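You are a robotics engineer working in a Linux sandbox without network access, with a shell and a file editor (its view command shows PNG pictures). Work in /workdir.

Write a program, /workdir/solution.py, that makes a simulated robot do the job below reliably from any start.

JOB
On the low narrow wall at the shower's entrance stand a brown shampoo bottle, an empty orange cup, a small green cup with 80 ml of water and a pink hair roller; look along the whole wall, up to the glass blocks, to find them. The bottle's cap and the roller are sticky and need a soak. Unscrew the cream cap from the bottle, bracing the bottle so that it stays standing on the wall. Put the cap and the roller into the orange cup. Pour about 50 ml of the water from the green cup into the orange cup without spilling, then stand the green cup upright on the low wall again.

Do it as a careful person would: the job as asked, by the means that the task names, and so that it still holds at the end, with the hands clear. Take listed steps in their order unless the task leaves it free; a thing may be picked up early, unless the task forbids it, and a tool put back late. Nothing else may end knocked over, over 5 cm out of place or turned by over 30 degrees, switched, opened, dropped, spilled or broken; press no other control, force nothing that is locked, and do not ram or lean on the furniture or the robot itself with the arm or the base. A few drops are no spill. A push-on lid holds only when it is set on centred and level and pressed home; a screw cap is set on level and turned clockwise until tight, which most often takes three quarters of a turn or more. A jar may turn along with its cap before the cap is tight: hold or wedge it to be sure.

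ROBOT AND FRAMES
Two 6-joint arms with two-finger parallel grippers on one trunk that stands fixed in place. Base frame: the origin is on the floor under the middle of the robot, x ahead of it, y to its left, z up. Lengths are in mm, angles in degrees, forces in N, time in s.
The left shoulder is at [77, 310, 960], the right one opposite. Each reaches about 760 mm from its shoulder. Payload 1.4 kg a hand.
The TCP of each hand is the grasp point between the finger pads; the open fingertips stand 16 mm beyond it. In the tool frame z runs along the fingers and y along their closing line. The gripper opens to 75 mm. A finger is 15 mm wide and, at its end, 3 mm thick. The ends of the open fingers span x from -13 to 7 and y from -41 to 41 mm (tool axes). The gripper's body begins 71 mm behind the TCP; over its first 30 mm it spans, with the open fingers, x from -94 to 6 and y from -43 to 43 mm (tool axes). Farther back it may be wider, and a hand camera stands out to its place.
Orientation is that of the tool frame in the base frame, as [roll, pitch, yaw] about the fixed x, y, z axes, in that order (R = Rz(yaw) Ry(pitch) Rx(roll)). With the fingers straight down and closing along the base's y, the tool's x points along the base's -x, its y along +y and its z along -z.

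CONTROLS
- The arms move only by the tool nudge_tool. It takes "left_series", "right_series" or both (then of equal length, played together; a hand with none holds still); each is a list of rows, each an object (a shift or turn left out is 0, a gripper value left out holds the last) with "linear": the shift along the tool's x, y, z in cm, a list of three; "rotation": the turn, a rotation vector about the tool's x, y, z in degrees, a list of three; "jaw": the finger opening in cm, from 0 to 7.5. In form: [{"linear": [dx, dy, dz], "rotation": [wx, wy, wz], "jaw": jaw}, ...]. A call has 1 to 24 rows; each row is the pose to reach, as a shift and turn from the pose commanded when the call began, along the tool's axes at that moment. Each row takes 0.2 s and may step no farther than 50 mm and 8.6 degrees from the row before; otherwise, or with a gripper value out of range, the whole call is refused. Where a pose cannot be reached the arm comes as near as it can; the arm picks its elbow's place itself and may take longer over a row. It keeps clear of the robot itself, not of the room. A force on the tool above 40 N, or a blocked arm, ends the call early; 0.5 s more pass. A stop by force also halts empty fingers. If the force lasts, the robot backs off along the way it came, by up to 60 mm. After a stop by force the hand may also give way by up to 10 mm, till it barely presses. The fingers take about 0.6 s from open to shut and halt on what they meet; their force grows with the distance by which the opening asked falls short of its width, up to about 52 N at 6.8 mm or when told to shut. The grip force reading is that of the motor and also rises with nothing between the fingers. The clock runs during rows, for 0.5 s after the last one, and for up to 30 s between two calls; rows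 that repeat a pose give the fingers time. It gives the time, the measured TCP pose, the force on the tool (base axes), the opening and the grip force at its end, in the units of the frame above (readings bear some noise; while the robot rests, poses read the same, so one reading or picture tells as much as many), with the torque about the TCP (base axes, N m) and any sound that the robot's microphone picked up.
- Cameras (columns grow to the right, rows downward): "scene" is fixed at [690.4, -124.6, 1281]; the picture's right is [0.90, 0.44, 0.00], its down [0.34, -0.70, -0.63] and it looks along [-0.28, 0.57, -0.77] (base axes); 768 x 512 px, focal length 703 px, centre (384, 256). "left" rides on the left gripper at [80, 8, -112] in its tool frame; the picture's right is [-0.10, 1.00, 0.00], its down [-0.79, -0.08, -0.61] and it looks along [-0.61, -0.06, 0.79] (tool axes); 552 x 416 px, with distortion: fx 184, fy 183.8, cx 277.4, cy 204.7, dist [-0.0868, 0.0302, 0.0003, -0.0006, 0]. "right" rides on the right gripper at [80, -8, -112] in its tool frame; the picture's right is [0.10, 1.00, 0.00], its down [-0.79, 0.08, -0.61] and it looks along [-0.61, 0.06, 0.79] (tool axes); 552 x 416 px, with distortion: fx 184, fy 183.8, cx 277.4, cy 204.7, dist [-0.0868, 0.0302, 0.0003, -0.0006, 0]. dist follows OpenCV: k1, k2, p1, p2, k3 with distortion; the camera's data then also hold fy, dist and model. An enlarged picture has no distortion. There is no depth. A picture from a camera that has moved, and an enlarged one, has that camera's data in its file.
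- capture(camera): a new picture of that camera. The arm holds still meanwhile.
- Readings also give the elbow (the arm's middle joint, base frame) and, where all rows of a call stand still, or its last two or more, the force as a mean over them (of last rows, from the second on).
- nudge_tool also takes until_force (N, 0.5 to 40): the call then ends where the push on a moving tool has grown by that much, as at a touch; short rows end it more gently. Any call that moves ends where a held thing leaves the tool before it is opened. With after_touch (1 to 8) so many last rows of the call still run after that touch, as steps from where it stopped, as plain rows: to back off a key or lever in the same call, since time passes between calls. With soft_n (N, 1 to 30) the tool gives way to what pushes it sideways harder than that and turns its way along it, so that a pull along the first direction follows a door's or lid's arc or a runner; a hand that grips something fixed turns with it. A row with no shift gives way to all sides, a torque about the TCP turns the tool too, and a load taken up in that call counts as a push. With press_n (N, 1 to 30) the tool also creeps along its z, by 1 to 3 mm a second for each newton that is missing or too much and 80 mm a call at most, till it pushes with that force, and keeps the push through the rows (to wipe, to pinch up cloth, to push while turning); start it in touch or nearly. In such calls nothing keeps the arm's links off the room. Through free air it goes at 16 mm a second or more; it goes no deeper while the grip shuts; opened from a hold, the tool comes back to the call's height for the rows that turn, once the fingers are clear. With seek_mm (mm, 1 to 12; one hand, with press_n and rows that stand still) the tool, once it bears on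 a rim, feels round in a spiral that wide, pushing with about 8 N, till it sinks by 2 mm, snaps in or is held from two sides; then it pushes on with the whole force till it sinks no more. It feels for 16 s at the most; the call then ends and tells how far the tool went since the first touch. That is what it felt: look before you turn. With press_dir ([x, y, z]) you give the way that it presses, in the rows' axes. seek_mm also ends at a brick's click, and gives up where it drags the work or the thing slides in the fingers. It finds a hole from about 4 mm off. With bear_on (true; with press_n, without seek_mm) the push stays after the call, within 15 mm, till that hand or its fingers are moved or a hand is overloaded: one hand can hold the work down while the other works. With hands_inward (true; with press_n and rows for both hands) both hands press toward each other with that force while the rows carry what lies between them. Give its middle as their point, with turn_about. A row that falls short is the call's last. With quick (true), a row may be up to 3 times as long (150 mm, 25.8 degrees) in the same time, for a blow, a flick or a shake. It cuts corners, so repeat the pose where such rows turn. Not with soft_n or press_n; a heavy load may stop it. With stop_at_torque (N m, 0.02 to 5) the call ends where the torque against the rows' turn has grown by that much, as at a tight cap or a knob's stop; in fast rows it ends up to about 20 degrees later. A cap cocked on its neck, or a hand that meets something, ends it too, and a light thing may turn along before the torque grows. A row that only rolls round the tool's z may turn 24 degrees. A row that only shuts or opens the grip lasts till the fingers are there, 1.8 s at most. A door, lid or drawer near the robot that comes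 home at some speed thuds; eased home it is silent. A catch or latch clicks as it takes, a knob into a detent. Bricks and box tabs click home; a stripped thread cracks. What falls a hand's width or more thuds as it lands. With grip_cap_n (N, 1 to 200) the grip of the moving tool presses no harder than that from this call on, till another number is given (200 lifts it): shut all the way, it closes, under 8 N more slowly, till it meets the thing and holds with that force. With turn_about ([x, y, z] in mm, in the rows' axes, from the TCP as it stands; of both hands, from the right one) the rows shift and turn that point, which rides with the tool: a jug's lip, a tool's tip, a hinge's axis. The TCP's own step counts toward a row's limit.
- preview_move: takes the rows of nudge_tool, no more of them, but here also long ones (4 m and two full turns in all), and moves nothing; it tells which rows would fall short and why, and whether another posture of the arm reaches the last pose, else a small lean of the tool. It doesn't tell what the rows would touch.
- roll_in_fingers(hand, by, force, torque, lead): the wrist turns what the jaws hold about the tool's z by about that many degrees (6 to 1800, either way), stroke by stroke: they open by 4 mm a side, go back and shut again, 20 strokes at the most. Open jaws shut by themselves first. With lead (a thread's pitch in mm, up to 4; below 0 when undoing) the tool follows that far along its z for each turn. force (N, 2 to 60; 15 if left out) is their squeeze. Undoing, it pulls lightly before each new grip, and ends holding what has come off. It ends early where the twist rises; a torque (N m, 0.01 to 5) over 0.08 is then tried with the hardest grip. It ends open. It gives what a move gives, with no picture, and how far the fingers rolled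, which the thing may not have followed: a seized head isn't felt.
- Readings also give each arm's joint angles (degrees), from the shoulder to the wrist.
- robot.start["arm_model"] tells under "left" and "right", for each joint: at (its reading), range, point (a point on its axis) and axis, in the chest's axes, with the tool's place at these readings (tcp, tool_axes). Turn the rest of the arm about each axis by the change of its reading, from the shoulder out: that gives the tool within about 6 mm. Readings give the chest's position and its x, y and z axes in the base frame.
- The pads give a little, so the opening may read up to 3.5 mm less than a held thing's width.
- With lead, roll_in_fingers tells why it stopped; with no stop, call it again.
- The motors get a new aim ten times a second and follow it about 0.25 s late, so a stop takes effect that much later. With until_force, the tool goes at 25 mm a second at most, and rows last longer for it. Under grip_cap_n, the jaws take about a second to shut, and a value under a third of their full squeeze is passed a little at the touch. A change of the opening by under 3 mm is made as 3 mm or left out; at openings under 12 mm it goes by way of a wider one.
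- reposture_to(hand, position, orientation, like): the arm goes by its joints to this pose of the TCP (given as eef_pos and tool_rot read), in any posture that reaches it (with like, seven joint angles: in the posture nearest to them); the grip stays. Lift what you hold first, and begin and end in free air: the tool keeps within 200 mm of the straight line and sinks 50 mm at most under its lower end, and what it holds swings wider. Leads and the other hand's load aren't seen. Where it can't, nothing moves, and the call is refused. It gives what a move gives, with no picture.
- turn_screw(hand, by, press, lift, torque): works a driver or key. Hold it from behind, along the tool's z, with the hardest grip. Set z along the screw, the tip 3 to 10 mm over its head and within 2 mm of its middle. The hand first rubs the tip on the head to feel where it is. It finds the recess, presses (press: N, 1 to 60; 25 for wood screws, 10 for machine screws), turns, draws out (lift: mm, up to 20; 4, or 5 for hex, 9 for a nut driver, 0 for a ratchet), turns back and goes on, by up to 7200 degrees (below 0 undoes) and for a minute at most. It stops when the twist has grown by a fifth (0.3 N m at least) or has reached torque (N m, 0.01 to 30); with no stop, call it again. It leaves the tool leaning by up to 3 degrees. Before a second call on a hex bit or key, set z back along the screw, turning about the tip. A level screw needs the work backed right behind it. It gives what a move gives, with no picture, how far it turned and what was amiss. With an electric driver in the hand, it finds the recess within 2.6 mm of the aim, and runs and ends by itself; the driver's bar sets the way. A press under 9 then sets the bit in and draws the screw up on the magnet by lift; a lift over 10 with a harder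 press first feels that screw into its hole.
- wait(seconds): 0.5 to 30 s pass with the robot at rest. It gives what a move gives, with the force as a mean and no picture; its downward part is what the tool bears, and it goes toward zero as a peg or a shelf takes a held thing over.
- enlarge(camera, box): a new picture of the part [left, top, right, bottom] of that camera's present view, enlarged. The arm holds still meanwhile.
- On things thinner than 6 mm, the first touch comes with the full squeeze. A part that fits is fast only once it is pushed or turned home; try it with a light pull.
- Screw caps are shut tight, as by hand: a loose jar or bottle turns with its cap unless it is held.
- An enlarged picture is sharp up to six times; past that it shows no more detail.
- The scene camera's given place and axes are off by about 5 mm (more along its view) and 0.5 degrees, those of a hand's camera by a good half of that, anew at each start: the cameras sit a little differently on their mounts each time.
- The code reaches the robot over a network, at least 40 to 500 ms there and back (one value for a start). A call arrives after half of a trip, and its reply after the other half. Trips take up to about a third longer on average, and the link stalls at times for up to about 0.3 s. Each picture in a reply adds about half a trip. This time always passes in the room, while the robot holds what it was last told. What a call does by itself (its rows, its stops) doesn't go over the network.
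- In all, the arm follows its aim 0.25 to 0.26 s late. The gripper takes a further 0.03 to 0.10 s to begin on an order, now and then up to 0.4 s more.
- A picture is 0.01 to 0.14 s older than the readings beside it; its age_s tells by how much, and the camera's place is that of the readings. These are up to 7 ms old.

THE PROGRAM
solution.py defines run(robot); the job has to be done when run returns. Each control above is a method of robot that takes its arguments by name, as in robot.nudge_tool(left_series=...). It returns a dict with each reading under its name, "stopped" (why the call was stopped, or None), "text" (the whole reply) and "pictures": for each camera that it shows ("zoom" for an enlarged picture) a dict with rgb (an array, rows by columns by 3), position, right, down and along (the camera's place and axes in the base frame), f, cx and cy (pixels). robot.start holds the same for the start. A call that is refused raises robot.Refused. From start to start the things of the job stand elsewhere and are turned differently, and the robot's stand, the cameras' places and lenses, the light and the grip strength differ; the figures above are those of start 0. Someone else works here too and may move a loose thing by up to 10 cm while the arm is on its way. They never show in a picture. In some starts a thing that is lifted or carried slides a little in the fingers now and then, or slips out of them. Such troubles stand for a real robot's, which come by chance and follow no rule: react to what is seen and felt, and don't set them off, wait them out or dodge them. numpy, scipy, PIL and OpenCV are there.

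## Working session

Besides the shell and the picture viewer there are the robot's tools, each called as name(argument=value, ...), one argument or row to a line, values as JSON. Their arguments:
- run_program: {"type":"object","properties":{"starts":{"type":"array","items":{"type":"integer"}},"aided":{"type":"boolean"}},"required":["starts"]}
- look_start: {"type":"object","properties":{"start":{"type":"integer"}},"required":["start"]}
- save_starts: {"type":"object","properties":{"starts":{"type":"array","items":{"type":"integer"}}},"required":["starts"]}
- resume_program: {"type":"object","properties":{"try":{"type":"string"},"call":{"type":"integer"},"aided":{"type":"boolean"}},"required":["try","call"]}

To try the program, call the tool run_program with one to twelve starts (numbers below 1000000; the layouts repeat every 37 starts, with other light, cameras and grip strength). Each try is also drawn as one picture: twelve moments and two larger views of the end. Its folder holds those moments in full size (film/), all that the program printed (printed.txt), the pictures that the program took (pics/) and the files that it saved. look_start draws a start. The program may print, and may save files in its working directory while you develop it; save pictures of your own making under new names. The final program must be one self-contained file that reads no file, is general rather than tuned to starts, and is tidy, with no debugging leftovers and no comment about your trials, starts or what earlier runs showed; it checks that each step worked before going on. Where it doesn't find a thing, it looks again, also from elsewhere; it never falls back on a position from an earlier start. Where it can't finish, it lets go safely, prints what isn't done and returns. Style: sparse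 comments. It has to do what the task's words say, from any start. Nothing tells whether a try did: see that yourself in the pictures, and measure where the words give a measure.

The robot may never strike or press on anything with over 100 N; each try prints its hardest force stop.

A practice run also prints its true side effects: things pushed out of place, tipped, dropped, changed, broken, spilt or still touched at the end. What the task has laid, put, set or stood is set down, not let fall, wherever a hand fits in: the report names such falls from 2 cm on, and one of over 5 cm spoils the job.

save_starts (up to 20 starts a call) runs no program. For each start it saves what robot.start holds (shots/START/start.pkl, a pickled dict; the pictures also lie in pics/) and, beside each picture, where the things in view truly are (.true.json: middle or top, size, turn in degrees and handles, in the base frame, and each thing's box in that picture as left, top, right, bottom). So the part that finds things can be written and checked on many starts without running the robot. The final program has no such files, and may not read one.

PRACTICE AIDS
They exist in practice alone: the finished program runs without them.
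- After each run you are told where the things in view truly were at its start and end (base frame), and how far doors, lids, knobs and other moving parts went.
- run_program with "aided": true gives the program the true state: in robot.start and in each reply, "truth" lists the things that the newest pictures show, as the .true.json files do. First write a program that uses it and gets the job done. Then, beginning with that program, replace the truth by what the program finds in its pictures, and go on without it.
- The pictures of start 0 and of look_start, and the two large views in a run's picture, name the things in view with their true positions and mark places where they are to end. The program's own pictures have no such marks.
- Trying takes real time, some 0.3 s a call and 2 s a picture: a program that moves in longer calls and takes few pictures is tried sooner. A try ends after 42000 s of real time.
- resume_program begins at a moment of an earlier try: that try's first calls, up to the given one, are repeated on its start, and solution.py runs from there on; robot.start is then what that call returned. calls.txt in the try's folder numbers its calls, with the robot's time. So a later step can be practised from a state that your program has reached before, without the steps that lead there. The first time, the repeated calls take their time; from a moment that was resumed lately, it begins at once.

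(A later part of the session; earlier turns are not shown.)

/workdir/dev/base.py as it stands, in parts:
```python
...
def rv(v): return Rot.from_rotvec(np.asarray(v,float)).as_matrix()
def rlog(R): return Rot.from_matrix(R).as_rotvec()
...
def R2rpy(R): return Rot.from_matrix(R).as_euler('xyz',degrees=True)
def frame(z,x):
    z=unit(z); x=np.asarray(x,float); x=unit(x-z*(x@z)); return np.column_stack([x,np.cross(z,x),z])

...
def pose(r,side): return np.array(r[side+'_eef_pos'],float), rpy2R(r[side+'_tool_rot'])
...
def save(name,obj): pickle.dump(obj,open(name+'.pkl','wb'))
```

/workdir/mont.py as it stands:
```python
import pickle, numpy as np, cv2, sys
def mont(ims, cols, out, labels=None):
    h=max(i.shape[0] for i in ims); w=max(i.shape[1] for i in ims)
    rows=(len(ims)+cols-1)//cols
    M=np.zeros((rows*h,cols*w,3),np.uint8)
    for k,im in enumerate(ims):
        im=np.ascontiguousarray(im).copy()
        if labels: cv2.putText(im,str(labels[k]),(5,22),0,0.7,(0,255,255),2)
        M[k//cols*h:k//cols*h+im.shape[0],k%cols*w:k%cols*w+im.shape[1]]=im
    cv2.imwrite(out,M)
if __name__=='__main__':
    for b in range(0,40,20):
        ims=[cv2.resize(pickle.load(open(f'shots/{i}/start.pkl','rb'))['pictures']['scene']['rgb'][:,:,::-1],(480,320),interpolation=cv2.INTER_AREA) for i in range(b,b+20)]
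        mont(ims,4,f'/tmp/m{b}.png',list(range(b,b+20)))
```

View /tmp/o.png

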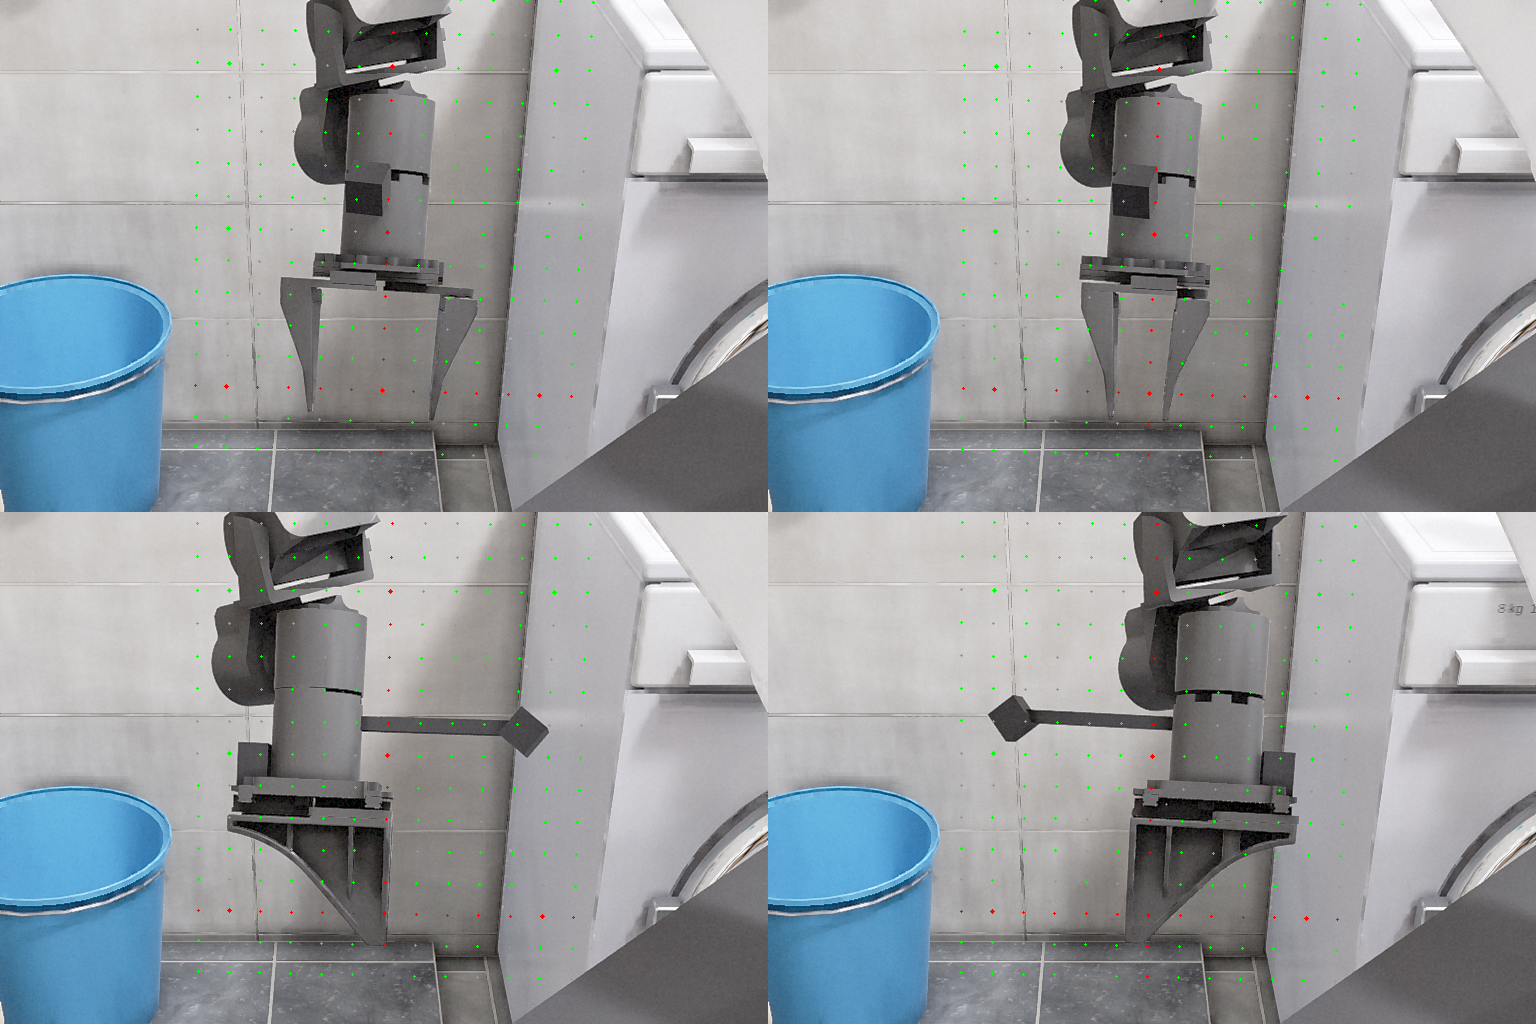

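```bash
cd /workdir && cat > /tmp/v.py <<'E'
import sys; sys.path.insert(0,'/workdir/dev'); sys.path.insert(0,'/workdir')
from base import *
from mont import mont
D=pickle.load(open('/workdir/runs/004_start17/D.pkl','rb'))
ims=[]
for name,o,c in D:
    if name in 'ad': continue
    p,R=pose(o,'left')
    im=((c['rgb'][:,:,::-1]/255.)**0.55*255).astype(np.uint8).copy()
    S=5
    a,z=np.meshgrid(np.arange(-110,30,1/S) if name=='c' else np.arange(-70,70,1/S),np.arange(-110,30,1/S))
    q=np.stack([0*a,a,z],-1) if name in 'ab' else np.stack([a,0*a+20,z],-1)
    d=p+q@R.T-c['position']; w=d@c['along']
    o=cv2.remap(im,(c['cx']+c['f']*(d@c['right'])/w).astype(np.float32),(c['cy']+c['f']*(d@c['down'])/w).astype(np.float32),cv2.INTER_CUBIC)
    for i in range(0,140,10):
        for j in range(0,140,10):
            cv2.circle(o,(i*S,j*S),2,(0,0,255) if (abs(a[0,i*S])<1 or abs(z[j*S,0])<1) else (0,255,0),-1)
    ims.append(o)
mont(ims,2,'/tmp/o.png')
E
python3 /tmp/v.py
```

```text
(no output)
```

View /tmp/o.png

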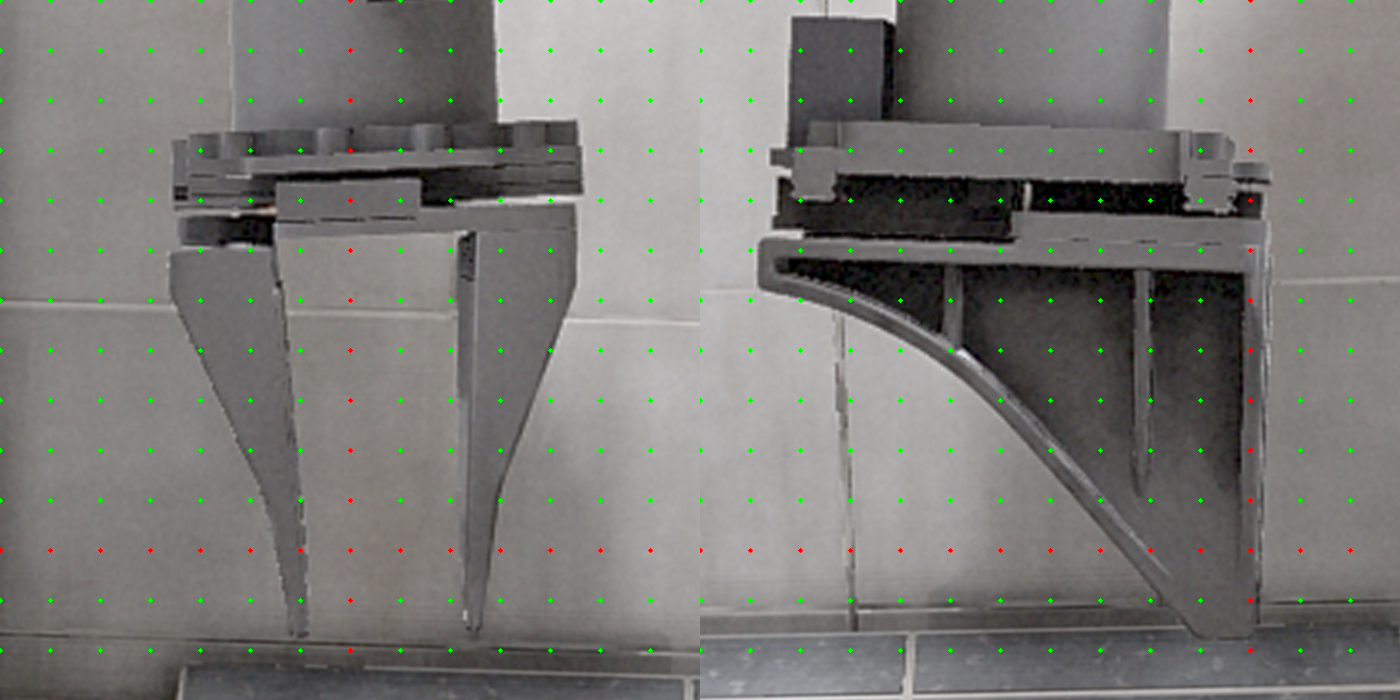

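```bash
cd /workdir/dev && cat >> base.py <<'E'
def truth(r): return {t['name']:t for t in r.get('truth',[])}
def proj(c,P):
    d=np.asarray(P,float)-c['position']; w=d@c['along']; x=d@c['right']/w; y=d@c['down']/w
    if 'dist' in c:
        k1,k2,p1,p2,k3=c['dist']; r2=x*x+y*y; g=1+r2*(k1+r2*(k2+r2*k3))
        x,y=x*g+2*p1*x*y+p2*(r2+2*x*x),y*g+p1*(r2+2*y*y)+2*p2*x*y
    return np.stack([c['cx']+c['f']*x,c['cy']+c.get('fy',c['f'])*y],-1)
def down(heading,pitch=90):
    h,t=np.radians([heading,pitch]); f=np.array([np.cos(h),np.sin(h),0])
    return frame(f*np.cos(t)+[0,0,-np.sin(t)],-f*np.sin(t)+[0,0,-np.cos(t)])
E
cat > e3.py <<'E'
def run(robot):
    r=robot.start; T=truth(r); D=[]
    cam=r['pictures']['scene']
    for n in ['shampoo bottle','rinsing cup','dosing cup','heated roller']:
        c=proj(cam,T[n]['centre']); w=110 if 'bottle' in n else 64
        e=robot.enlarge(camera='scene',box=[int(c[0]-w),int(c[1]-w*2/3),int(c[0]+w),int(c[1]+w*2/3)])
        D.append(('scene',n,r,e['pictures']['zoom']))
    B,O,G,Ro=[np.array(T[n]['centre']) for n in ['shampoo bottle','rinsing cup','dosing cup','heated roller']]
    def look(side,p,R,tag):
        try: o=robot.reposture_to(hand=side,position=list(map(float,p)),orientation=R2rpy(R).tolist())
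        except robot.Refused as e:
            print(tag,'refused',e); return
        o=robot.nudge_tool(**{side+'_series':[{}]})
        pp,RR=pose(o,side)
        print(tag,pp-p,np.degrees(rlog(RR@R.T)),o[side+'_joint angles'],o[side+'_contact_force'])
        D.append((side,tag,o,robot.capture(camera=side)['pictures'][side]))
        D.append((side,tag+'z',o,robot.enlarge(camera=side,box=[138,60,414,268])['pictures']['zoom']))
    robot.reposture_to(hand='right',position=[330,-300,800],orientation=[180,0,180])
    look('left',[B[0],B[1],700],down(0),'b0')
    look('left',[B[0],B[1],660],down(0),'b1')
    look('left',[B[0],B[1],660],down(60),'b2')
    look('left',[B[0],B[1],660],down(-60),'b3')
    look('left',[G[0]-60,G[1]-30,640],down(0,60),'g0')
    look('left',[O[0],O[1],600],down(0),'o0')
    look('left',[O[0],O[1],580],down(-30,70),'o1')
    look('left',[Ro[0],Ro[1],580],down(-30),'r0')
    look('left',[Ro[0],Ro[1],680],down(-30),'r1')
    look('left',[300,300,800],down(0),'h')
    look('right',[Ro[0],Ro[1],580],down(0),'r2')
    look('right',[O[0],O[1],600],down(30,70),'o2')
    look('right',[O[0]-40,O[1]+40,620],down(60,20),'o3')
    save('D',D)
E
cat base.py e3.py > ../solution.py
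```

```text
(no output)
```

run_program(
  starts=[1],
  aided=true,
)

```text
start 1: the program ran to its end; ended at 31 s after 57 calls; force stops 0; side effects: none; picture: runs/005_start1/film.png
truly, at the start (base frame, mm): shampoo bottle middle [351.0, 266.0, 521.0], turned -117.0 degrees; shampoo bottle cap middle [351.0, 266.0, 615.0], turned -117.0 degrees; rinsing cup middle [348.0, 76.0, 488.0], turned 55.0 degrees; heated roller middle [354.0, -14.0, 470.0], turned 17.0 degrees; dosing cup middle [350.0, 168.0, 470.0], turned 0.0 degrees; shower ledge top [350.0, 180.0, 440.0], turned 0.0 degrees
truly, at the end (base frame, mm): shampoo bottle middle [351.0, 266.0, 521.0], turned -117.0 degrees; shampoo bottle cap middle [351.0, 266.0, 615.0], turned -117.0 degrees; rinsing cup middle [348.0, 76.0, 488.0], turned 55.0 degrees; heated roller middle [354.0, -14.0, 470.0], turned 17.0 degrees; dosing cup middle [350.0, 168.0, 470.0], turned 0.0 degrees; shower ledge top [350.0, 180.0, 440.0], turned 0.0 degrees
truly, parts that move: washing machine program dial turns from 0 (shut) to 315 (open) degrees: -0 at the start, -0 to -0 on the way, -0 at the end; washing machine soap drawer slides from 0 (shut) to 200 (open) mm: 0 at the start, 0 to 0 on the way, 0 at the end
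b0 [-2.   0.3  2.1] [-0.3  0.5 -0.2] [5.6, 42.8, 0.0, 118.0, 19.6, 89.7, 5.4] [-2.6, 0.6, 1.7]
b1 [-0.2  0.5  3.3] [-0.3  0.3 -0.2] [5.6, 50.4, 0.0, 116.4, 13.4, 89.7, 5.4] [-2.3, 1.2, 2.3]
b2 [-3.3 -1.2 -3.5] [-0.1  0.8 -0.6] [-0.5, 49.6, 0.0, 122.7, 8.5, 89.9, 58.9] [2.8, -0.6, -3.6]
b3 [-1.9  1.1 -1.4] [-0.2  0.3  0.6] [12.7, 49.6, 0.0, 121.0, 9.6, 89.8, -46.7] [-1.3, 1.3, 0.1]
g0 [ 1.9 -2.9  1.8] [-0.5 -0.2 -0.4] [41.2, 50.7, 0.0, 144.6, -39.4, 108.8, 36.9] [0.2, -0.3, 1.3]
o0 [ 1.7 -1.1  3.5] [-0.  -0.7 -0.1] [34.2, 68.4, 0.0, 93.0, 18.1, 90.4, 34.1] [-2.8, 1.5, 2.8]
o1 [-4.5  2.8 -5.4] [0.3 0.9 0.4] [38.2, 67.4, 0.0, 112.8, -19.2, 92.6, 8.2] [2.0, -1.2, -3.1]
r0 [3.2 1.2 3.3] [ 0.2 -0.5 -0.1] [45.1, 83.7, 0.0, 61.0, 35.1, 90.4, 15.0] [-2.8, 3.4, 2.1]
r1 [ 4.5  0.3 -0.5] [-0.  -0.7 -0.1] [45.1, 67.6, 0.0, 70.1, 41.9, 90.4, 15.0] [3.6, -2.5, -1.5]
h [ 2.5  0.7 -2.3] [ 0.3 -0.1  0.3] [-0.1, 18.1, 0.0, 128.8, 33.0, 90.3, 0.2] [2.9, -0.6, -1.4]
r2 [0.1 2.8 2.4] [ 0.4 -0.4  0.4] [40.5, 78.1, 0.0, 75.0, 26.3, 90.0, 40.1] [-2.4, -2.1, 1.2]
o2 [-5.8 -3.4 -7. ] [-0.7  0.7 -0.2] [53.5, 74.5, 0.0, 79.9, 8.2, 97.7, 22.5] [0.7, 2.5, -2.9]
o3 [5.7 2.9 5.1] [ 0.7 -0.2 -0.9] [58.7, 81.7, 0.0, 112.9, -85.3, 89.6, 0.0] [1.8, 0.7, 1.8]
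```

```bash
cd /workdir && cat > /tmp/v.py <<'E'
import sys; sys.path.insert(0,'/workdir/dev'); sys.path.insert(0,'/workdir')
from base import *
from mont import mont
D=pickle.load(open('/workdir/runs/005_start1/D.pkl','rb'))
mont([d[3]['rgb'][:,:,::-1] for d in D[:4]],2,'/tmp/o.png')
S=[d for d in D if d[1] in ('b0','b1z','g0','o0','r0z','o3')]
ims=[]
for side,tag,o,c in S:
    im=c['rgb'][:,:,::-1].copy()
    for n,t in truth(D[0][2]).items():
        if 'size' in t and 'centre' in t:
            a=np.linspace(0,6.28,40); P=np.c_[t['centre'][0]+t['size'][0]/2*np.cos(a),t['centre'][1]+t['size'][0]/2*np.sin(a),0*a+t['foot_top_z'][1]]
            if n!='shampoo bottle':
                for q in proj(c,P): cv2.circle(im,tuple(q.round().astype(int)),1,(255,255,0),-1)
    ims.append(im)
mont(ims,3,'/tmp/o2.png',[d[1] for d in S])
E
python3 /tmp/v.py
```

```text
Traceback (most recent call last):
  File "/tmp/v.py", line 14, in <module>
    for q in proj(c,P): cv2.circle(im,tuple(q.round().astype(int)),1,(255,255,0),-1)
                        ~~~~~~~~~~^^^^^^^^^^^^^^^^^^^^^^^^^^^^^^^^^^^^^^^^^^^^^^^^^^
cv2.error: OpenCV(4.12.0) :-1: error: (-5:Bad argument) in function 'circle'
> Overload resolution failed:
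>  - Can't parse 'center'. Sequence item with index 0 has a wrong type
>  - Can't parse 'center'. Sequence item with index 0 has a wrong type
```

View /tmp/o.png

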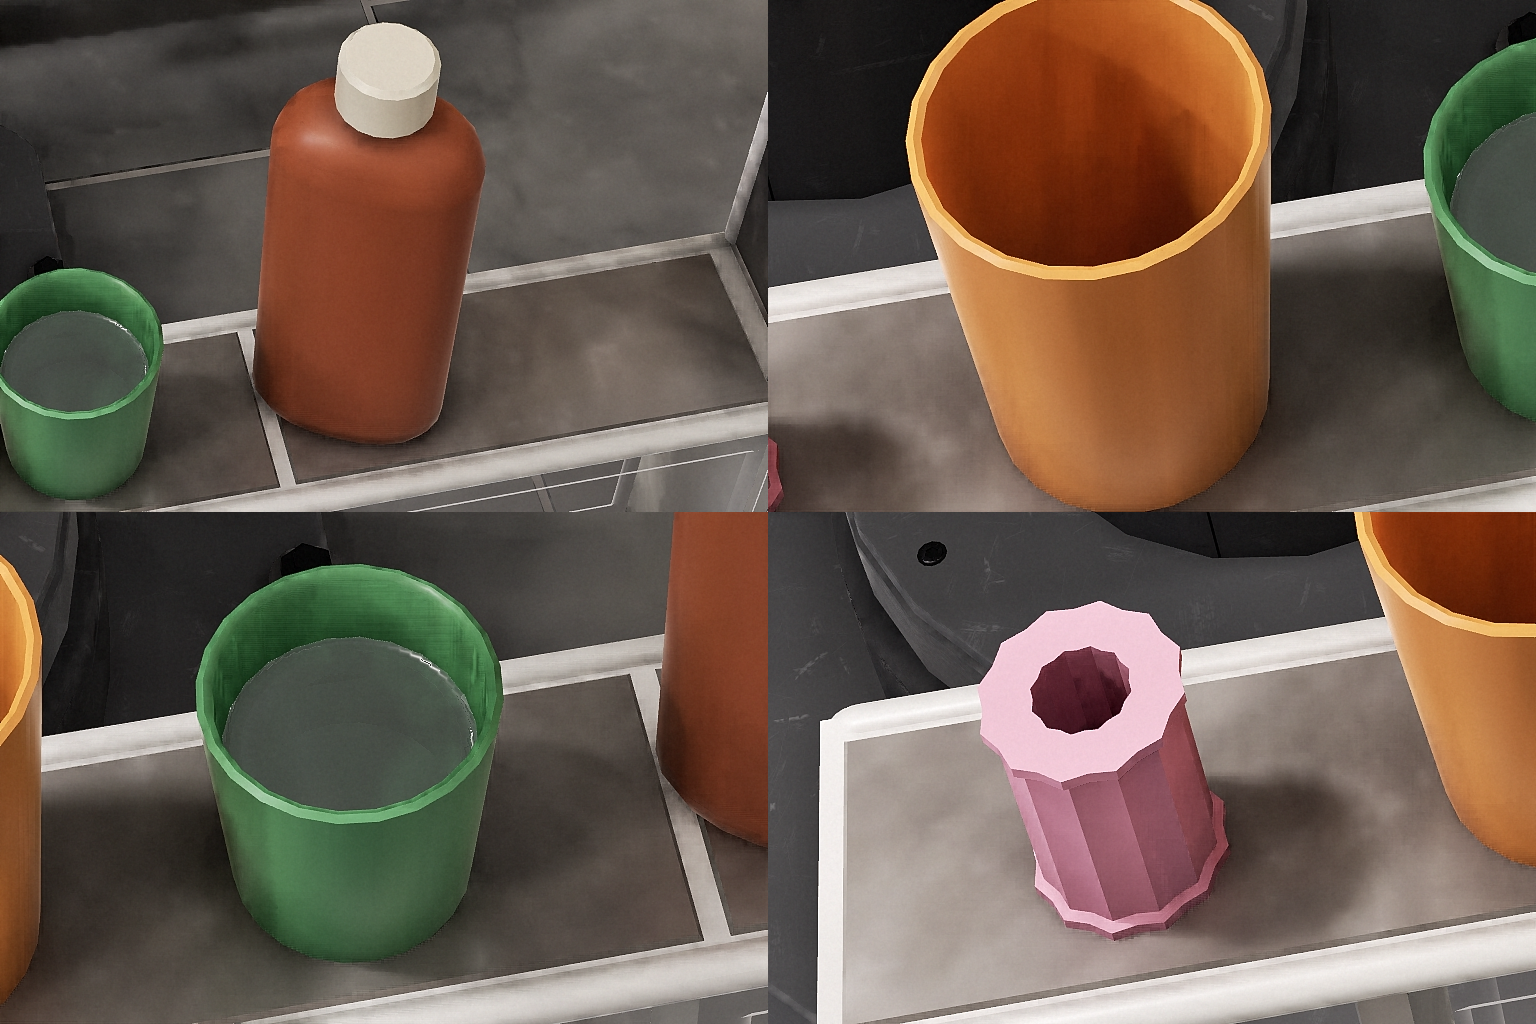

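View /tmp/o2.png

```text
The path /tmp/o2.png does not exist. Please provide a valid path.
```

```bash
cd /workdir && sed -i 's/tuple(q.round().astype(int))/tuple(int(v) for v in np.clip(q.round(),-9999,9999))/' /tmp/v.py && python3 /tmp/v.py
```

```text
(no output)
```

View /tmp/o2.png

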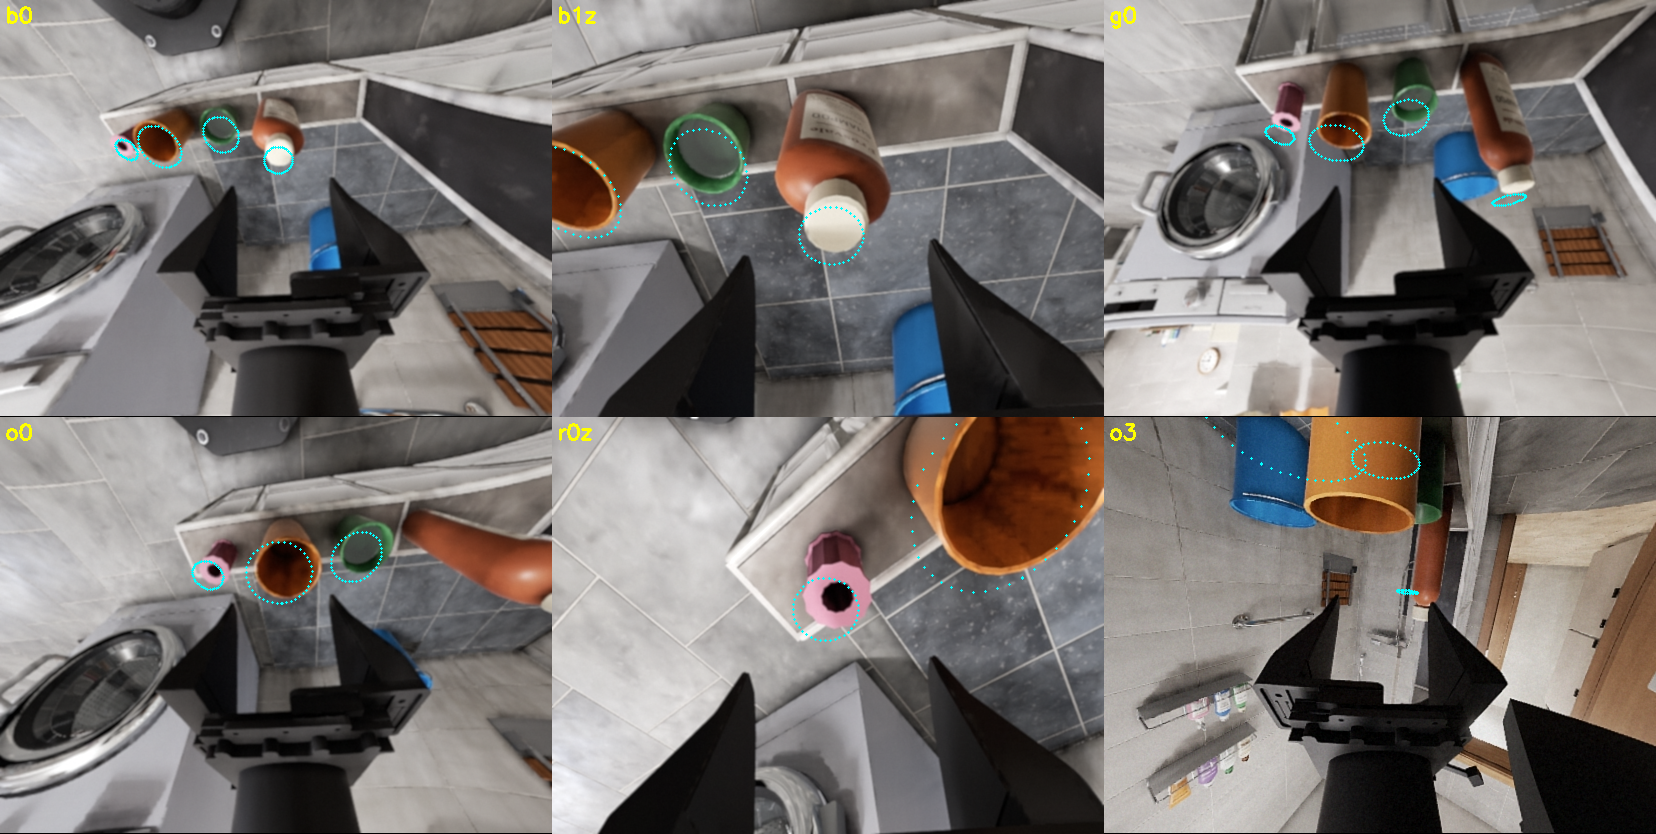

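```bash
cd /workdir/dev && cat > v0.py <<'E'
from base import *
import json
def loadshot(i):
    s=pickle.load(open(f'/workdir/shots/{i}/start.pkl','rb')); T={}
    for c in ['scene','left','right']:
        for t in json.load(open(f'/workdir/shots/{i}/pics/000_{c}.true.json'))['things']: T.setdefault(t['name'],t)
    return s,T
class View:
    def __init__(s,pic):
        s.rgb=pic['rgb']; s.f,s.cx,s.cy=pic['f'],pic['cx'],pic['cy']
        s.p=np.array(pic['position'],float)
        u,_,vt=np.linalg.svd(np.column_stack([pic['right'],pic['down'],pic['along']])); s.R=u@vt
        if 'dist' in pic:
            K=np.array([[s.f,0,s.cx],[0,pic['fy'],s.cy],[0,0,1]]); K2=K.copy(); K2[1,1]=s.f
            s.rgb=cv2.undistort(s.rgb,K,np.array(pic['dist'],float),None,K2)
    def project(s,X):
        d=(X-s.p)@s.R
        return d[...,:2]/d[...,2:]*s.f+[s.cx-.5,s.cy-.5]
    def segments(s):
        g=cv2.cvtColor(s.rgb,cv2.COLOR_RGB2GRAY)
        L=cv2.createLineSegmentDetector().detect(g)[0][:,0].astype(float)
        ln=np.hypot(*(L[:,:2]-L[:,2:]).T); L=L[ln>15]; ln=ln[ln>15]
        ray=lambda q:np.c_[(q+.5-[s.cx,s.cy])/s.f,np.ones(len(q))]
        return L,ray(L[:,:2]),ray(L[:,2:]),ln
def align(v,R,segs,scales=(4,2,1,.6,.4,.4,.4)):
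    L,a,b,ln=segs
    n=np.cross(a,b); n/=np.linalg.norm(n,axis=1)[:,None]; m=(a+b); m/=np.linalg.norm(m,axis=1)[:,None]
    for sc in scales:
      for _ in range(2):
        D=R.T  # columns: room axes in camera
        sn=np.sqrt(np.maximum(1-(m@D)**2,.02))
        e=np.degrees((n@D)/sn); k=np.abs(e).argmin(1); i=np.arange(len(k)); r=e[i,k]
        J=np.cross(n@R.T,np.eye(3)[k])/sn[i,k][:,None]
        sig=np.hypot(.1,12/ln)
        w=1/sig**2/(1+(r/np.hypot(sc,sig))**2)**2
        H=J.T@(J*w[:,None]); d=-np.linalg.solve(H+np.eye(3)*.05,J.T@(w*r))
        R=rv(np.radians(d))@R
    return R,np.sqrt(np.diag(np.linalg.inv(H))),k,r
if __name__=='__main__':
    ims=[]
    for i in range(40):
        s,T=loadshot(i); v=View(s['pictures']['scene'])
        Y=rv([0,0,np.radians(T['shower ledge']['yaw']+90)])
        R,sd,k,r=align(v,Y.T@v.R,v.segments(),(1,.6,.4,.3,.3))
        print(i,np.round(np.degrees(rlog(R@(Y.T@v.R).T)),2).tolist(),np.round(sd,2).tolist(),(np.abs(r)<.5).sum(),len(r))
        v.R=Y@R
        if i in(8,12,21,27,17):
            u,w=np.meshgrid(np.arange(-280,280,.4),np.arange(60,-60,-.4))
            X=np.stack([u,w,0*u],-1)@Y.T+T['shower ledge']['top']; q=v.project(X).astype(np.float32)
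            o=cv2.remap(v.rgb[:,:,::-1],q[...,0],q[...,1],cv2.INTER_CUBIC)
            for a in range(0,1400,25):
                for b in range(0,300,25): cv2.circle(o,(a,b),1,(0,0,255) if (a%125==75 and b%125==25) else (0,255,0),-1)
            ims.append(o)
    cv2.imwrite('/tmp/o.png',np.vstack(ims[:4]))
E
python3 v0.py
```

```text
0 [0.09, 0.25, 0.25] [0.04, 0.04, 0.03] 164 336
1 [-0.18, -0.22, 0.12] [0.05, 0.03, 0.03] 150 405
2 [0.55, 0.04, 0.3] [0.04, 0.06, 0.02] 93 298
3 [0.33, 0.32, -0.5] [0.06, 0.03, 0.04] 161 445
4 [-0.29, -0.5, 0.04] [0.04, 0.04, 0.03] 189 417
5 [0.02, -0.38, -0.3] [0.04, 0.03, 0.03] 190 435
6 [-0.19, 0.38, -0.02] [0.05, 0.02, 0.03] 176 318
7 [0.51, -0.54, -0.29] [0.03, 0.05, 0.02] 166 429
8 [-0.5, 0.56, -0.34] [0.06, 0.03, 0.04] 126 297
9 [-0.24, 0.27, -0.55] [0.06, 0.02, 0.03] 196 432
10 [-0.25, 0.16, -0.27] [0.05, 0.04, 0.03] 163 404
11 [0.15, 0.14, -0.04] [0.04, 0.03, 0.03] 167 365
12 [0.08, 0.16, -0.17] [0.04, 0.03, 0.03] 173 423
13 [0.03, 0.22, 0.11] [0.04, 0.04, 0.03] 176 442
14 [0.06, -0.31, 0.26] [0.06, 0.02, 0.03] 138 311
15 [-0.27, -0.16, -0.31] [0.05, 0.03, 0.04] 212 473
16 [0.1, -0.37, -0.08] [0.05, 0.03, 0.03] 165 422
17 [-0.3, -0.11, -0.28] [0.09, 0.04, 0.04] 146 444
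18 [-0.02, -0.51, -0.03] [0.09, 0.04, 0.05] 142 460
19 [0.21, 0.11, 0.07] [0.04, 0.05, 0.03] 127 310
20 [-0.34, -0.14, -0.07] [0.04, 0.03, 0.03] 154 334
21 [-0.58, -0.11, 0.23] [0.05, 0.03, 0.03] 182 346
22 [0.19, 0.23, 0.14] [0.06, 0.03, 0.04] 119 267
23 [0.04, -0.14, 0.01] [0.05, 0.03, 0.04] 185 470
24 [-0.58, -0.22, -0.32] [0.06, 0.03, 0.04] 145 290
25 [-0.52, 0.23, 0.03] [0.04, 0.04, 0.03] 184 423
26 [-0.38, 0.07, 0.19] [0.05, 0.04, 0.05] 135 370
27 [0.11, 0.17, -0.4] [0.05, 0.02, 0.03] 149 372
28 [-0.76, -0.26, -0.41] [0.05, 0.02, 0.03] 174 355
29 [-0.22, -0.02, -0.07] [0.06, 0.03, 0.04] 150 331
30 [0.35, -0.14, -0.14] [0.04, 0.03, 0.05] 162 378
31 [-0.23, 0.02, 0.18] [0.06, 0.03, 0.04] 192 479
32 [-0.14, 0.45, -0.09] [0.03, 0.04, 0.02] 163 496
33 [0.07, -0.2, 0.0] [0.09, 0.04, 0.05] 108 457
34 [0.28, 0.23, 0.03] [0.03, 0.04, 0.03] 154 426
35 [-0.34, 0.6, 0.18] [0.04, 0.04, 0.02] 151 366
36 [0.22, 0.04, 0.33] [0.03, 0.04, 0.02] 159 380
37 [-0.21, -0.2, 0.33] [0.03, 0.06, 0.03] 162 426
38 [0.39, 0.27, -0.4] [0.06, 0.03, 0.04] 177 449
39 [0.16, -0.32, -0.31] [0.03, 0.03, 0.03] 196 445
```

View /tmp/o.png

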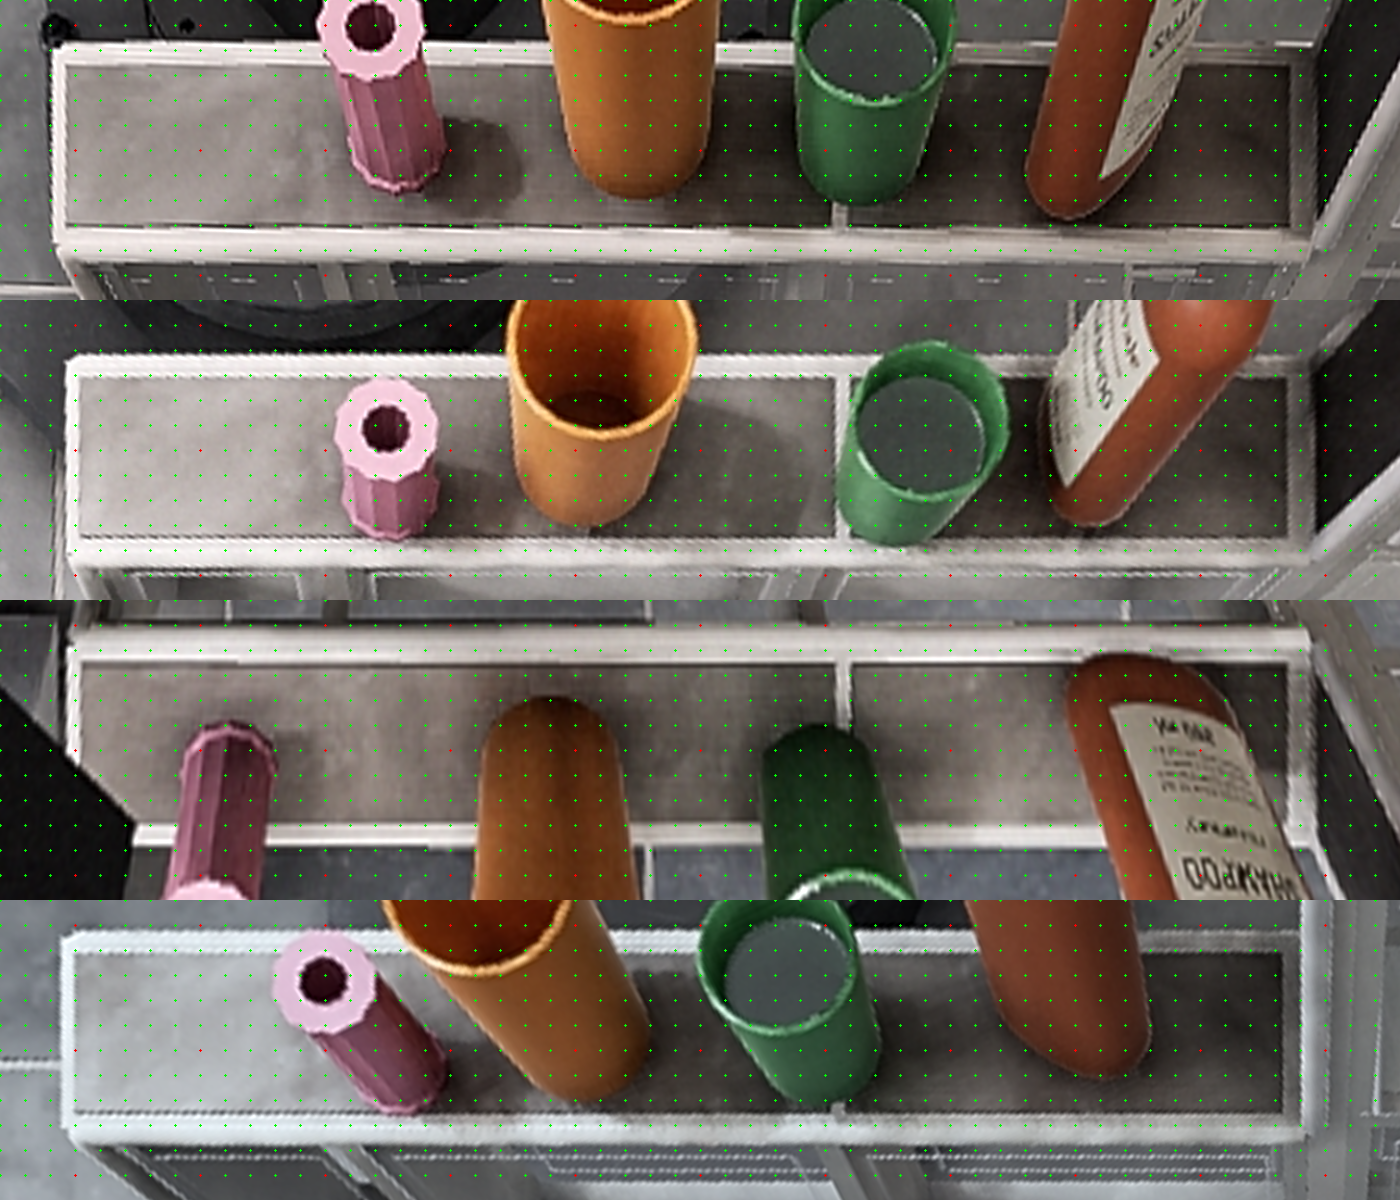

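```bash
cd /workdir/dev && cat > geo.py <<'E'
import itertools

import cv2
import numpy as np
from scipy.spatial.transform import Rotation

UP = np.array([0.0, 0.0, 1.0])


class Trouble(Exception):
    """A step that could not be done."""


def unit(v):
    v = np.asarray(v, float)
    return v / np.linalg.norm(v, axis=-1, keepdims=True)


def turn(vector):
    return cv2.Rodrigues(np.radians(np.asarray(vector, float)))[0]


def turn_of(R):
    return Rotation.from_matrix(R).as_rotvec(degrees=True)


def upright(columns):
    u, _, vt = np.linalg.svd(np.column_stack(columns))
    return u @ vt


def bearing(v):
    return np.degrees(np.arctan2(v[1], v[0]))


def wrap(angle, period=360.0):
    return (angle + period / 2) % period - period / 2


def grid(*axes):
    return np.stack(np.meshgrid(*axes, indexing="ij"), -1).reshape(-1, len(axes)).astype(float)


def ramp(x, low, high):
    return np.clip((x - low) / (high - low), 0, 1)


E
cat > vis.py <<'E'
def lathe(*rings, power=2.0):
    """Corner points of a convex solid; a ring is (height, radius) or (height, half length, half width)."""
    t = np.linspace(0, 2 * np.pi, 32, endpoint=False)
    c, s = (np.sign(w) * np.abs(w) ** (2 / power) for w in (np.cos(t), np.sin(t)))
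    return np.vstack([np.c_[r[1] * c, r[-1] * s, np.full(32, float(r[0]))] for r in rings])


SHAPES = {
    "orange": [("orange", lathe((0, 28.0), (95, 33.6)))],
    "green": [("green", lathe((0, 25.0), (60, 29.6)))],
    "roller": [("pink", lathe((0, 18.2), (2, 18.2))), ("pink", lathe((2, 16), (58, 16))),
               ("pink", lathe((58, 18.2), (60, 18.2)))],
    "bottle": [("brown", lathe((0, 31, 18), (4, 34, 20.5), (140, 34, 20.5), (152, 29, 18), (160, 16, 13),
                               power=2.8)),
               ("cream", lathe((164, 15.3), (184, 15.3), (186, 13.8)))],
}

# Hue, hue tolerance, saturation ramp, and a channel mix that drops at the outline.
COLOURS = {
    "orange": (28, 11, (0.3, 0.5), (1, 0, -1)),
    "brown": (13, 8, (0.3, 0.5), (1, -0.6, -0.4)),
    "green": (130, 25, (0.18, 0.32), (-0.6, 1, -0.4)),
    "pink": (333, 17, (0.08, 0.16), (0.8, -1, 0.2)),
    "cream": (48, 28, (0.01, 0.04), (0.3, 0.5, 0)),
}


class Thing:
    def __init__(self, name, p, R=None):
        self.name, self.parts = name, list(SHAPES[name])
        self.p = np.array(p, float)
        self.R = np.eye(3) if R is None else R

    def solids(self):
        return [(colour, points @ self.R.T + self.p) for colour, points in self.parts]

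    def copy(self):
        other = Thing(self.name, self.p, self.R.copy())
        other.parts = list(self.parts)
        return other


def sample(image, q, border=cv2.BORDER_CONSTANT):
    flat = np.nan_to_num(np.clip(q.reshape(-1, 2), -9e3, 9e3)).astype(np.float32)
    count = len(flat)
    flat = np.vstack([flat, np.zeros((-count % 1024, 2), np.float32)]).reshape(-1, 1024, 2)
    out = cv2.remap(image, flat, None, cv2.INTER_LINEAR, borderMode=border)
    return out.reshape(-1, *image.shape[2:])[:count].reshape(q.shape[:-1] + image.shape[2:])


class View:
    """A picture without distortion and the pose of its camera."""

    def __init__(self, picture):
        self.raw = np.ascontiguousarray(picture["rgb"])
        self.f = picture["f"]
        self.centre = np.array([picture["cx"], picture["cy"]]) - 0.5
        self.p = np.array(picture["position"], float)
        self.R = upright([picture["right"], picture["down"], picture["along"]])
        rgb = self.raw.astype(np.float32)
        grey = rgb.mean(2)
        plain = (grey > 40) & (grey < 235) & (np.ptp(rgb, axis=2) < 0.22 * grey)
        cast = np.median(rgb[plain] / grey[plain, None], axis=0) if plain.sum() > 500 else 1
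        self.rgb = cv2.GaussianBlur((rgb / cast).astype(np.float32), (0, 0), 0.7)
        self.hsv = cv2.cvtColor(self.rgb, cv2.COLOR_RGB2HSV)
        self.free = np.zeros(grey.shape, np.float32)
        self.free[2:-2, 2:-2] = 1
        self.maps = {}

    def project(self, X):
        d = (X - self.p) @ self.R
        return d[..., :2] / np.maximum(d[..., 2:], 1) * self.f + self.centre

    def rays(self, q):
        return np.c_[(q - self.centre) / self.f, np.ones(len(q))]

    def likeness(self, colour):
        if colour not in self.maps:
            hue, tolerance, saturation, _ = COLOURS[colour]
            h, s, v = cv2.split(self.hsv)
            like = ramp(np.abs(wrap(h - hue)), tolerance + 7, tolerance) * ramp(s, *saturation)
            like *= ramp(s, 0.36, 0.26) * ramp(v, 60, 100) if colour == "cream" else ramp(s * v, 6, 14)
            self.maps[colour] = like.astype(np.float32)
        return self.maps[colour]

    def hull(self, points):
        """Corners of a solid's outline, or None if it is not ahead of the camera."""
        points = points[(points - self.p) @ self.R[:, 2] > 8]
        if len(points) < 4:
            return None
        return points[cv2.convexHull(self.project(points).astype(np.float32), returnPoints=False)[:, 0]]

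    def paint(self, image, points, value, margin=0):
        corners = self.hull(points)
        if corners is not None:
            polygon = np.clip(self.project(corners), -9e3, 9e3).round().astype(np.int32)
            cv2.fillConvexPoly(image, polygon, value)
            if margin:
                cv2.polylines(image, [polygon], True, value, 2 * margin)

    def outline(self, thing, others):
        """Per part: colour, the points of its outline that nothing hides, and their normals in the picture."""
        shown = self.free.copy()
        distance = lambda t: np.linalg.norm((t.p - self.p)[:2])
        for other in others:
            if other.name != thing.name and distance(other) < distance(thing):
                for _, points in other.solids():
                    self.paint(shown, points, 0, 2)
        solids = thing.solids()
        found = []
        for i, (colour, points) in enumerate(solids):
            corners = self.hull(points)
            if corners is None or ((points - self.p) @ self.R[:, 2]).min() < 20:
                continue
            corners = np.vstack([corners, corners[:1]])
            steps = np.diff(self.project(corners), axis=0)
            run = np.r_[0, np.cumsum(np.hypot(*steps.T) + 1e-6)]
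            at = np.linspace(0, run[-1], int(np.clip(run[-1] / 3, 16, 110)), endpoint=False)
            k = np.searchsorted(run, at, "right") - 1
            X = corners[k] + (corners[k + 1] - corners[k]) * ((at - run[k]) / np.diff(run)[k])[:, None]
            normals = unit(steps[k] + 1e-9) @ np.array([[0, -1], [1, 0]])
            seen = shown.copy()
            for j, (other_colour, other_points) in enumerate(solids):
                if j != i and colour != "cream":
                    self.paint(seen, other_points, 0, 2 if other_colour == "cream" else 0)
            keep = sample(seen, self.project(X) + normals) > 0.99
            if keep.any():
                found.append((colour, X[keep], normals[keep]))
        return found

    def edges(self, colour, X, normals, reach):
        """How far along each normal the colour ends, and where such an end was found."""
        t = np.arange(-reach - 6, reach + 6.1, 0.5)
        q = self.project(X)[:, None] + normals[:, None] * t[:, None]
        like = sample(self.likeness(colour), q)
        key = sample(self.rgb, q) @ np.array(COLOURS[colour][3], np.float32)
        clear = sample(self.free, q)[:, 12:-12] > 0.99
        window = lambda a, shift: a[:, 12 + shift:len(t) - 12 + shift]
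        inside = (window(like, -3) + window(like, -5) + window(like, -7)) / 3
        outside = np.minimum(window(like, 6), window(like, 9))
        drop = window(key, -1) - window(key, 1)
        if colour == "cream":
            score = np.abs(drop) * inside * (1 - 0.7 * outside)
            drop = np.abs(drop)
        else:
            score = drop * inside * (1 - outside)
        t = t[12:-12]
        k = np.clip((score * clear / (1 + (t / reach) ** 2)).argmax(1), 1, len(t) - 2)
        i = np.arange(len(X))
        for _ in range(2):
            k = np.clip(k + np.argmax([drop[i, k - 1], drop[i, k], drop[i, k + 1]], 0) - 1, 1, len(t) - 2)
        a, b, c = drop[i, k - 1], drop[i, k], drop[i, k + 1]
        offset = t[k] + 0.25 * np.clip((a - c) / np.minimum(a - 2 * b + c, -1e-6), -1, 1)
        return offset, (score[i, k] > 1.5) & clear[i, k] & (b >= np.maximum(a, c))

    def align(self, room, scales):
        """Turn the camera till the straight edges in view run along the room's axes."""
        lines = cv2.createLineSegmentDetector().detect(cv2.cvtColor(self.raw, cv2.COLOR_RGB2GRAY))[0]
        if lines is None:
            return np.zeros((3, 3))
        a, b = lines[:, 0, :2].astype(float), lines[:, 0, 2:].astype(float)
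        length = np.hypot(*(a - b).T)
        keep = (length > 14) & (sample(self.free, (a + b) / 2) > 0.5)
        a, b, noise = self.rays(a[keep]), self.rays(b[keep]), np.hypot(0.15, 12 / length[keep])
        normal, middle, i = unit(np.cross(a, b)), unit(a + b), np.arange(len(a))
        for scale in np.repeat(scales, 2):
            axes = self.R.T @ room
            sine = np.sqrt(np.maximum(1 - (middle @ axes) ** 2, 0.02))
            errors = np.degrees(normal @ axes / sine)
            k = np.abs(errors).argmin(1)
            J = np.cross(normal @ self.R.T, room.T[k]) / sine[i, k][:, None]
            w = 1 / noise ** 2 / (1 + (errors[i, k] / np.hypot(scale, noise)) ** 2) ** 2
            information = J.T @ (J * w[:, None])
            self.R = turn(-np.linalg.solve(information + np.eye(3), J.T @ (w * errors[i, k]))) @ self.R
        return information


E
cat > shapefit.py <<'E'
from base import *
exec(open('geo.py').read()); exec(open('vis.py').read())
D=pickle.load(open('/workdir/runs/005_start1/D.pkl','rb'))
T=truth(D[0][2]); NM={'bottle':'shampoo bottle','orange':'rinsing cup','green':'dosing cup','roller':'heated roller'}
things=[Thing(k,T[n]['centre'][:2]+[440],turn([0,0,T[n]['yaw']])) for k,n in NM.items()]
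v0=View(D[0][2]['pictures']['scene']); v0.align(np.eye(3),(1,.6,.4,.3))
ims=[]
for d,k in zip(D[:4],range(4)):
    v=View(d[3]); v.R=v0.R
    th=things[k]
    for reach in (30,20,10,5,3):
        A=[];b=[]
        for col,X,n in v.outline(th,things):
            o,ok=v.edges(col,X,n,reach)
            J=np.stack([((v.project(X+e)-v.project(X))*n).sum(1) for e in np.eye(3)],1)
            A.append(J[ok]); b.append(o[ok])
        A=np.vstack(A); b=np.concatenate(b); w=1/(1+(b/reach*2)**2)
        th.p+=np.linalg.solve(A.T@(A*w[:,None])+np.diag([0,0,1e2]),A.T@(w*b))
    print(th.name,th.p,np.std(b))
    im=v.raw[:,:,::-1].copy()
    for col,X,n in v.outline(th,things):
        o,ok=v.edges(col,X,n,8)
        for q,oo,kk,nn in zip(v.project(X),o,ok,n):
            cv2.circle(im,tuple(int(a) for a in q.round()),1,(255,255,0),-1)
            if kk: cv2.circle(im,tuple(int(a) for a in (q+oo*nn).round()),1,(0,0,255),-1)
    ims.append(im)
import sys; sys.path.insert(0,'/workdir')
from mont import mont
mont(ims,2,'/tmp/o.png')
E
python3 shapefit.py
```

```text
bottle [352.4 260.8 439.6] 0.9872231396512898
orange [350.3  70.  440.2] 0.8147117098313593
green [352.  162.3 440.2] 0.9487825600354388
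roller [355.9 -19.3 439.5] 1.5235773933573444
```

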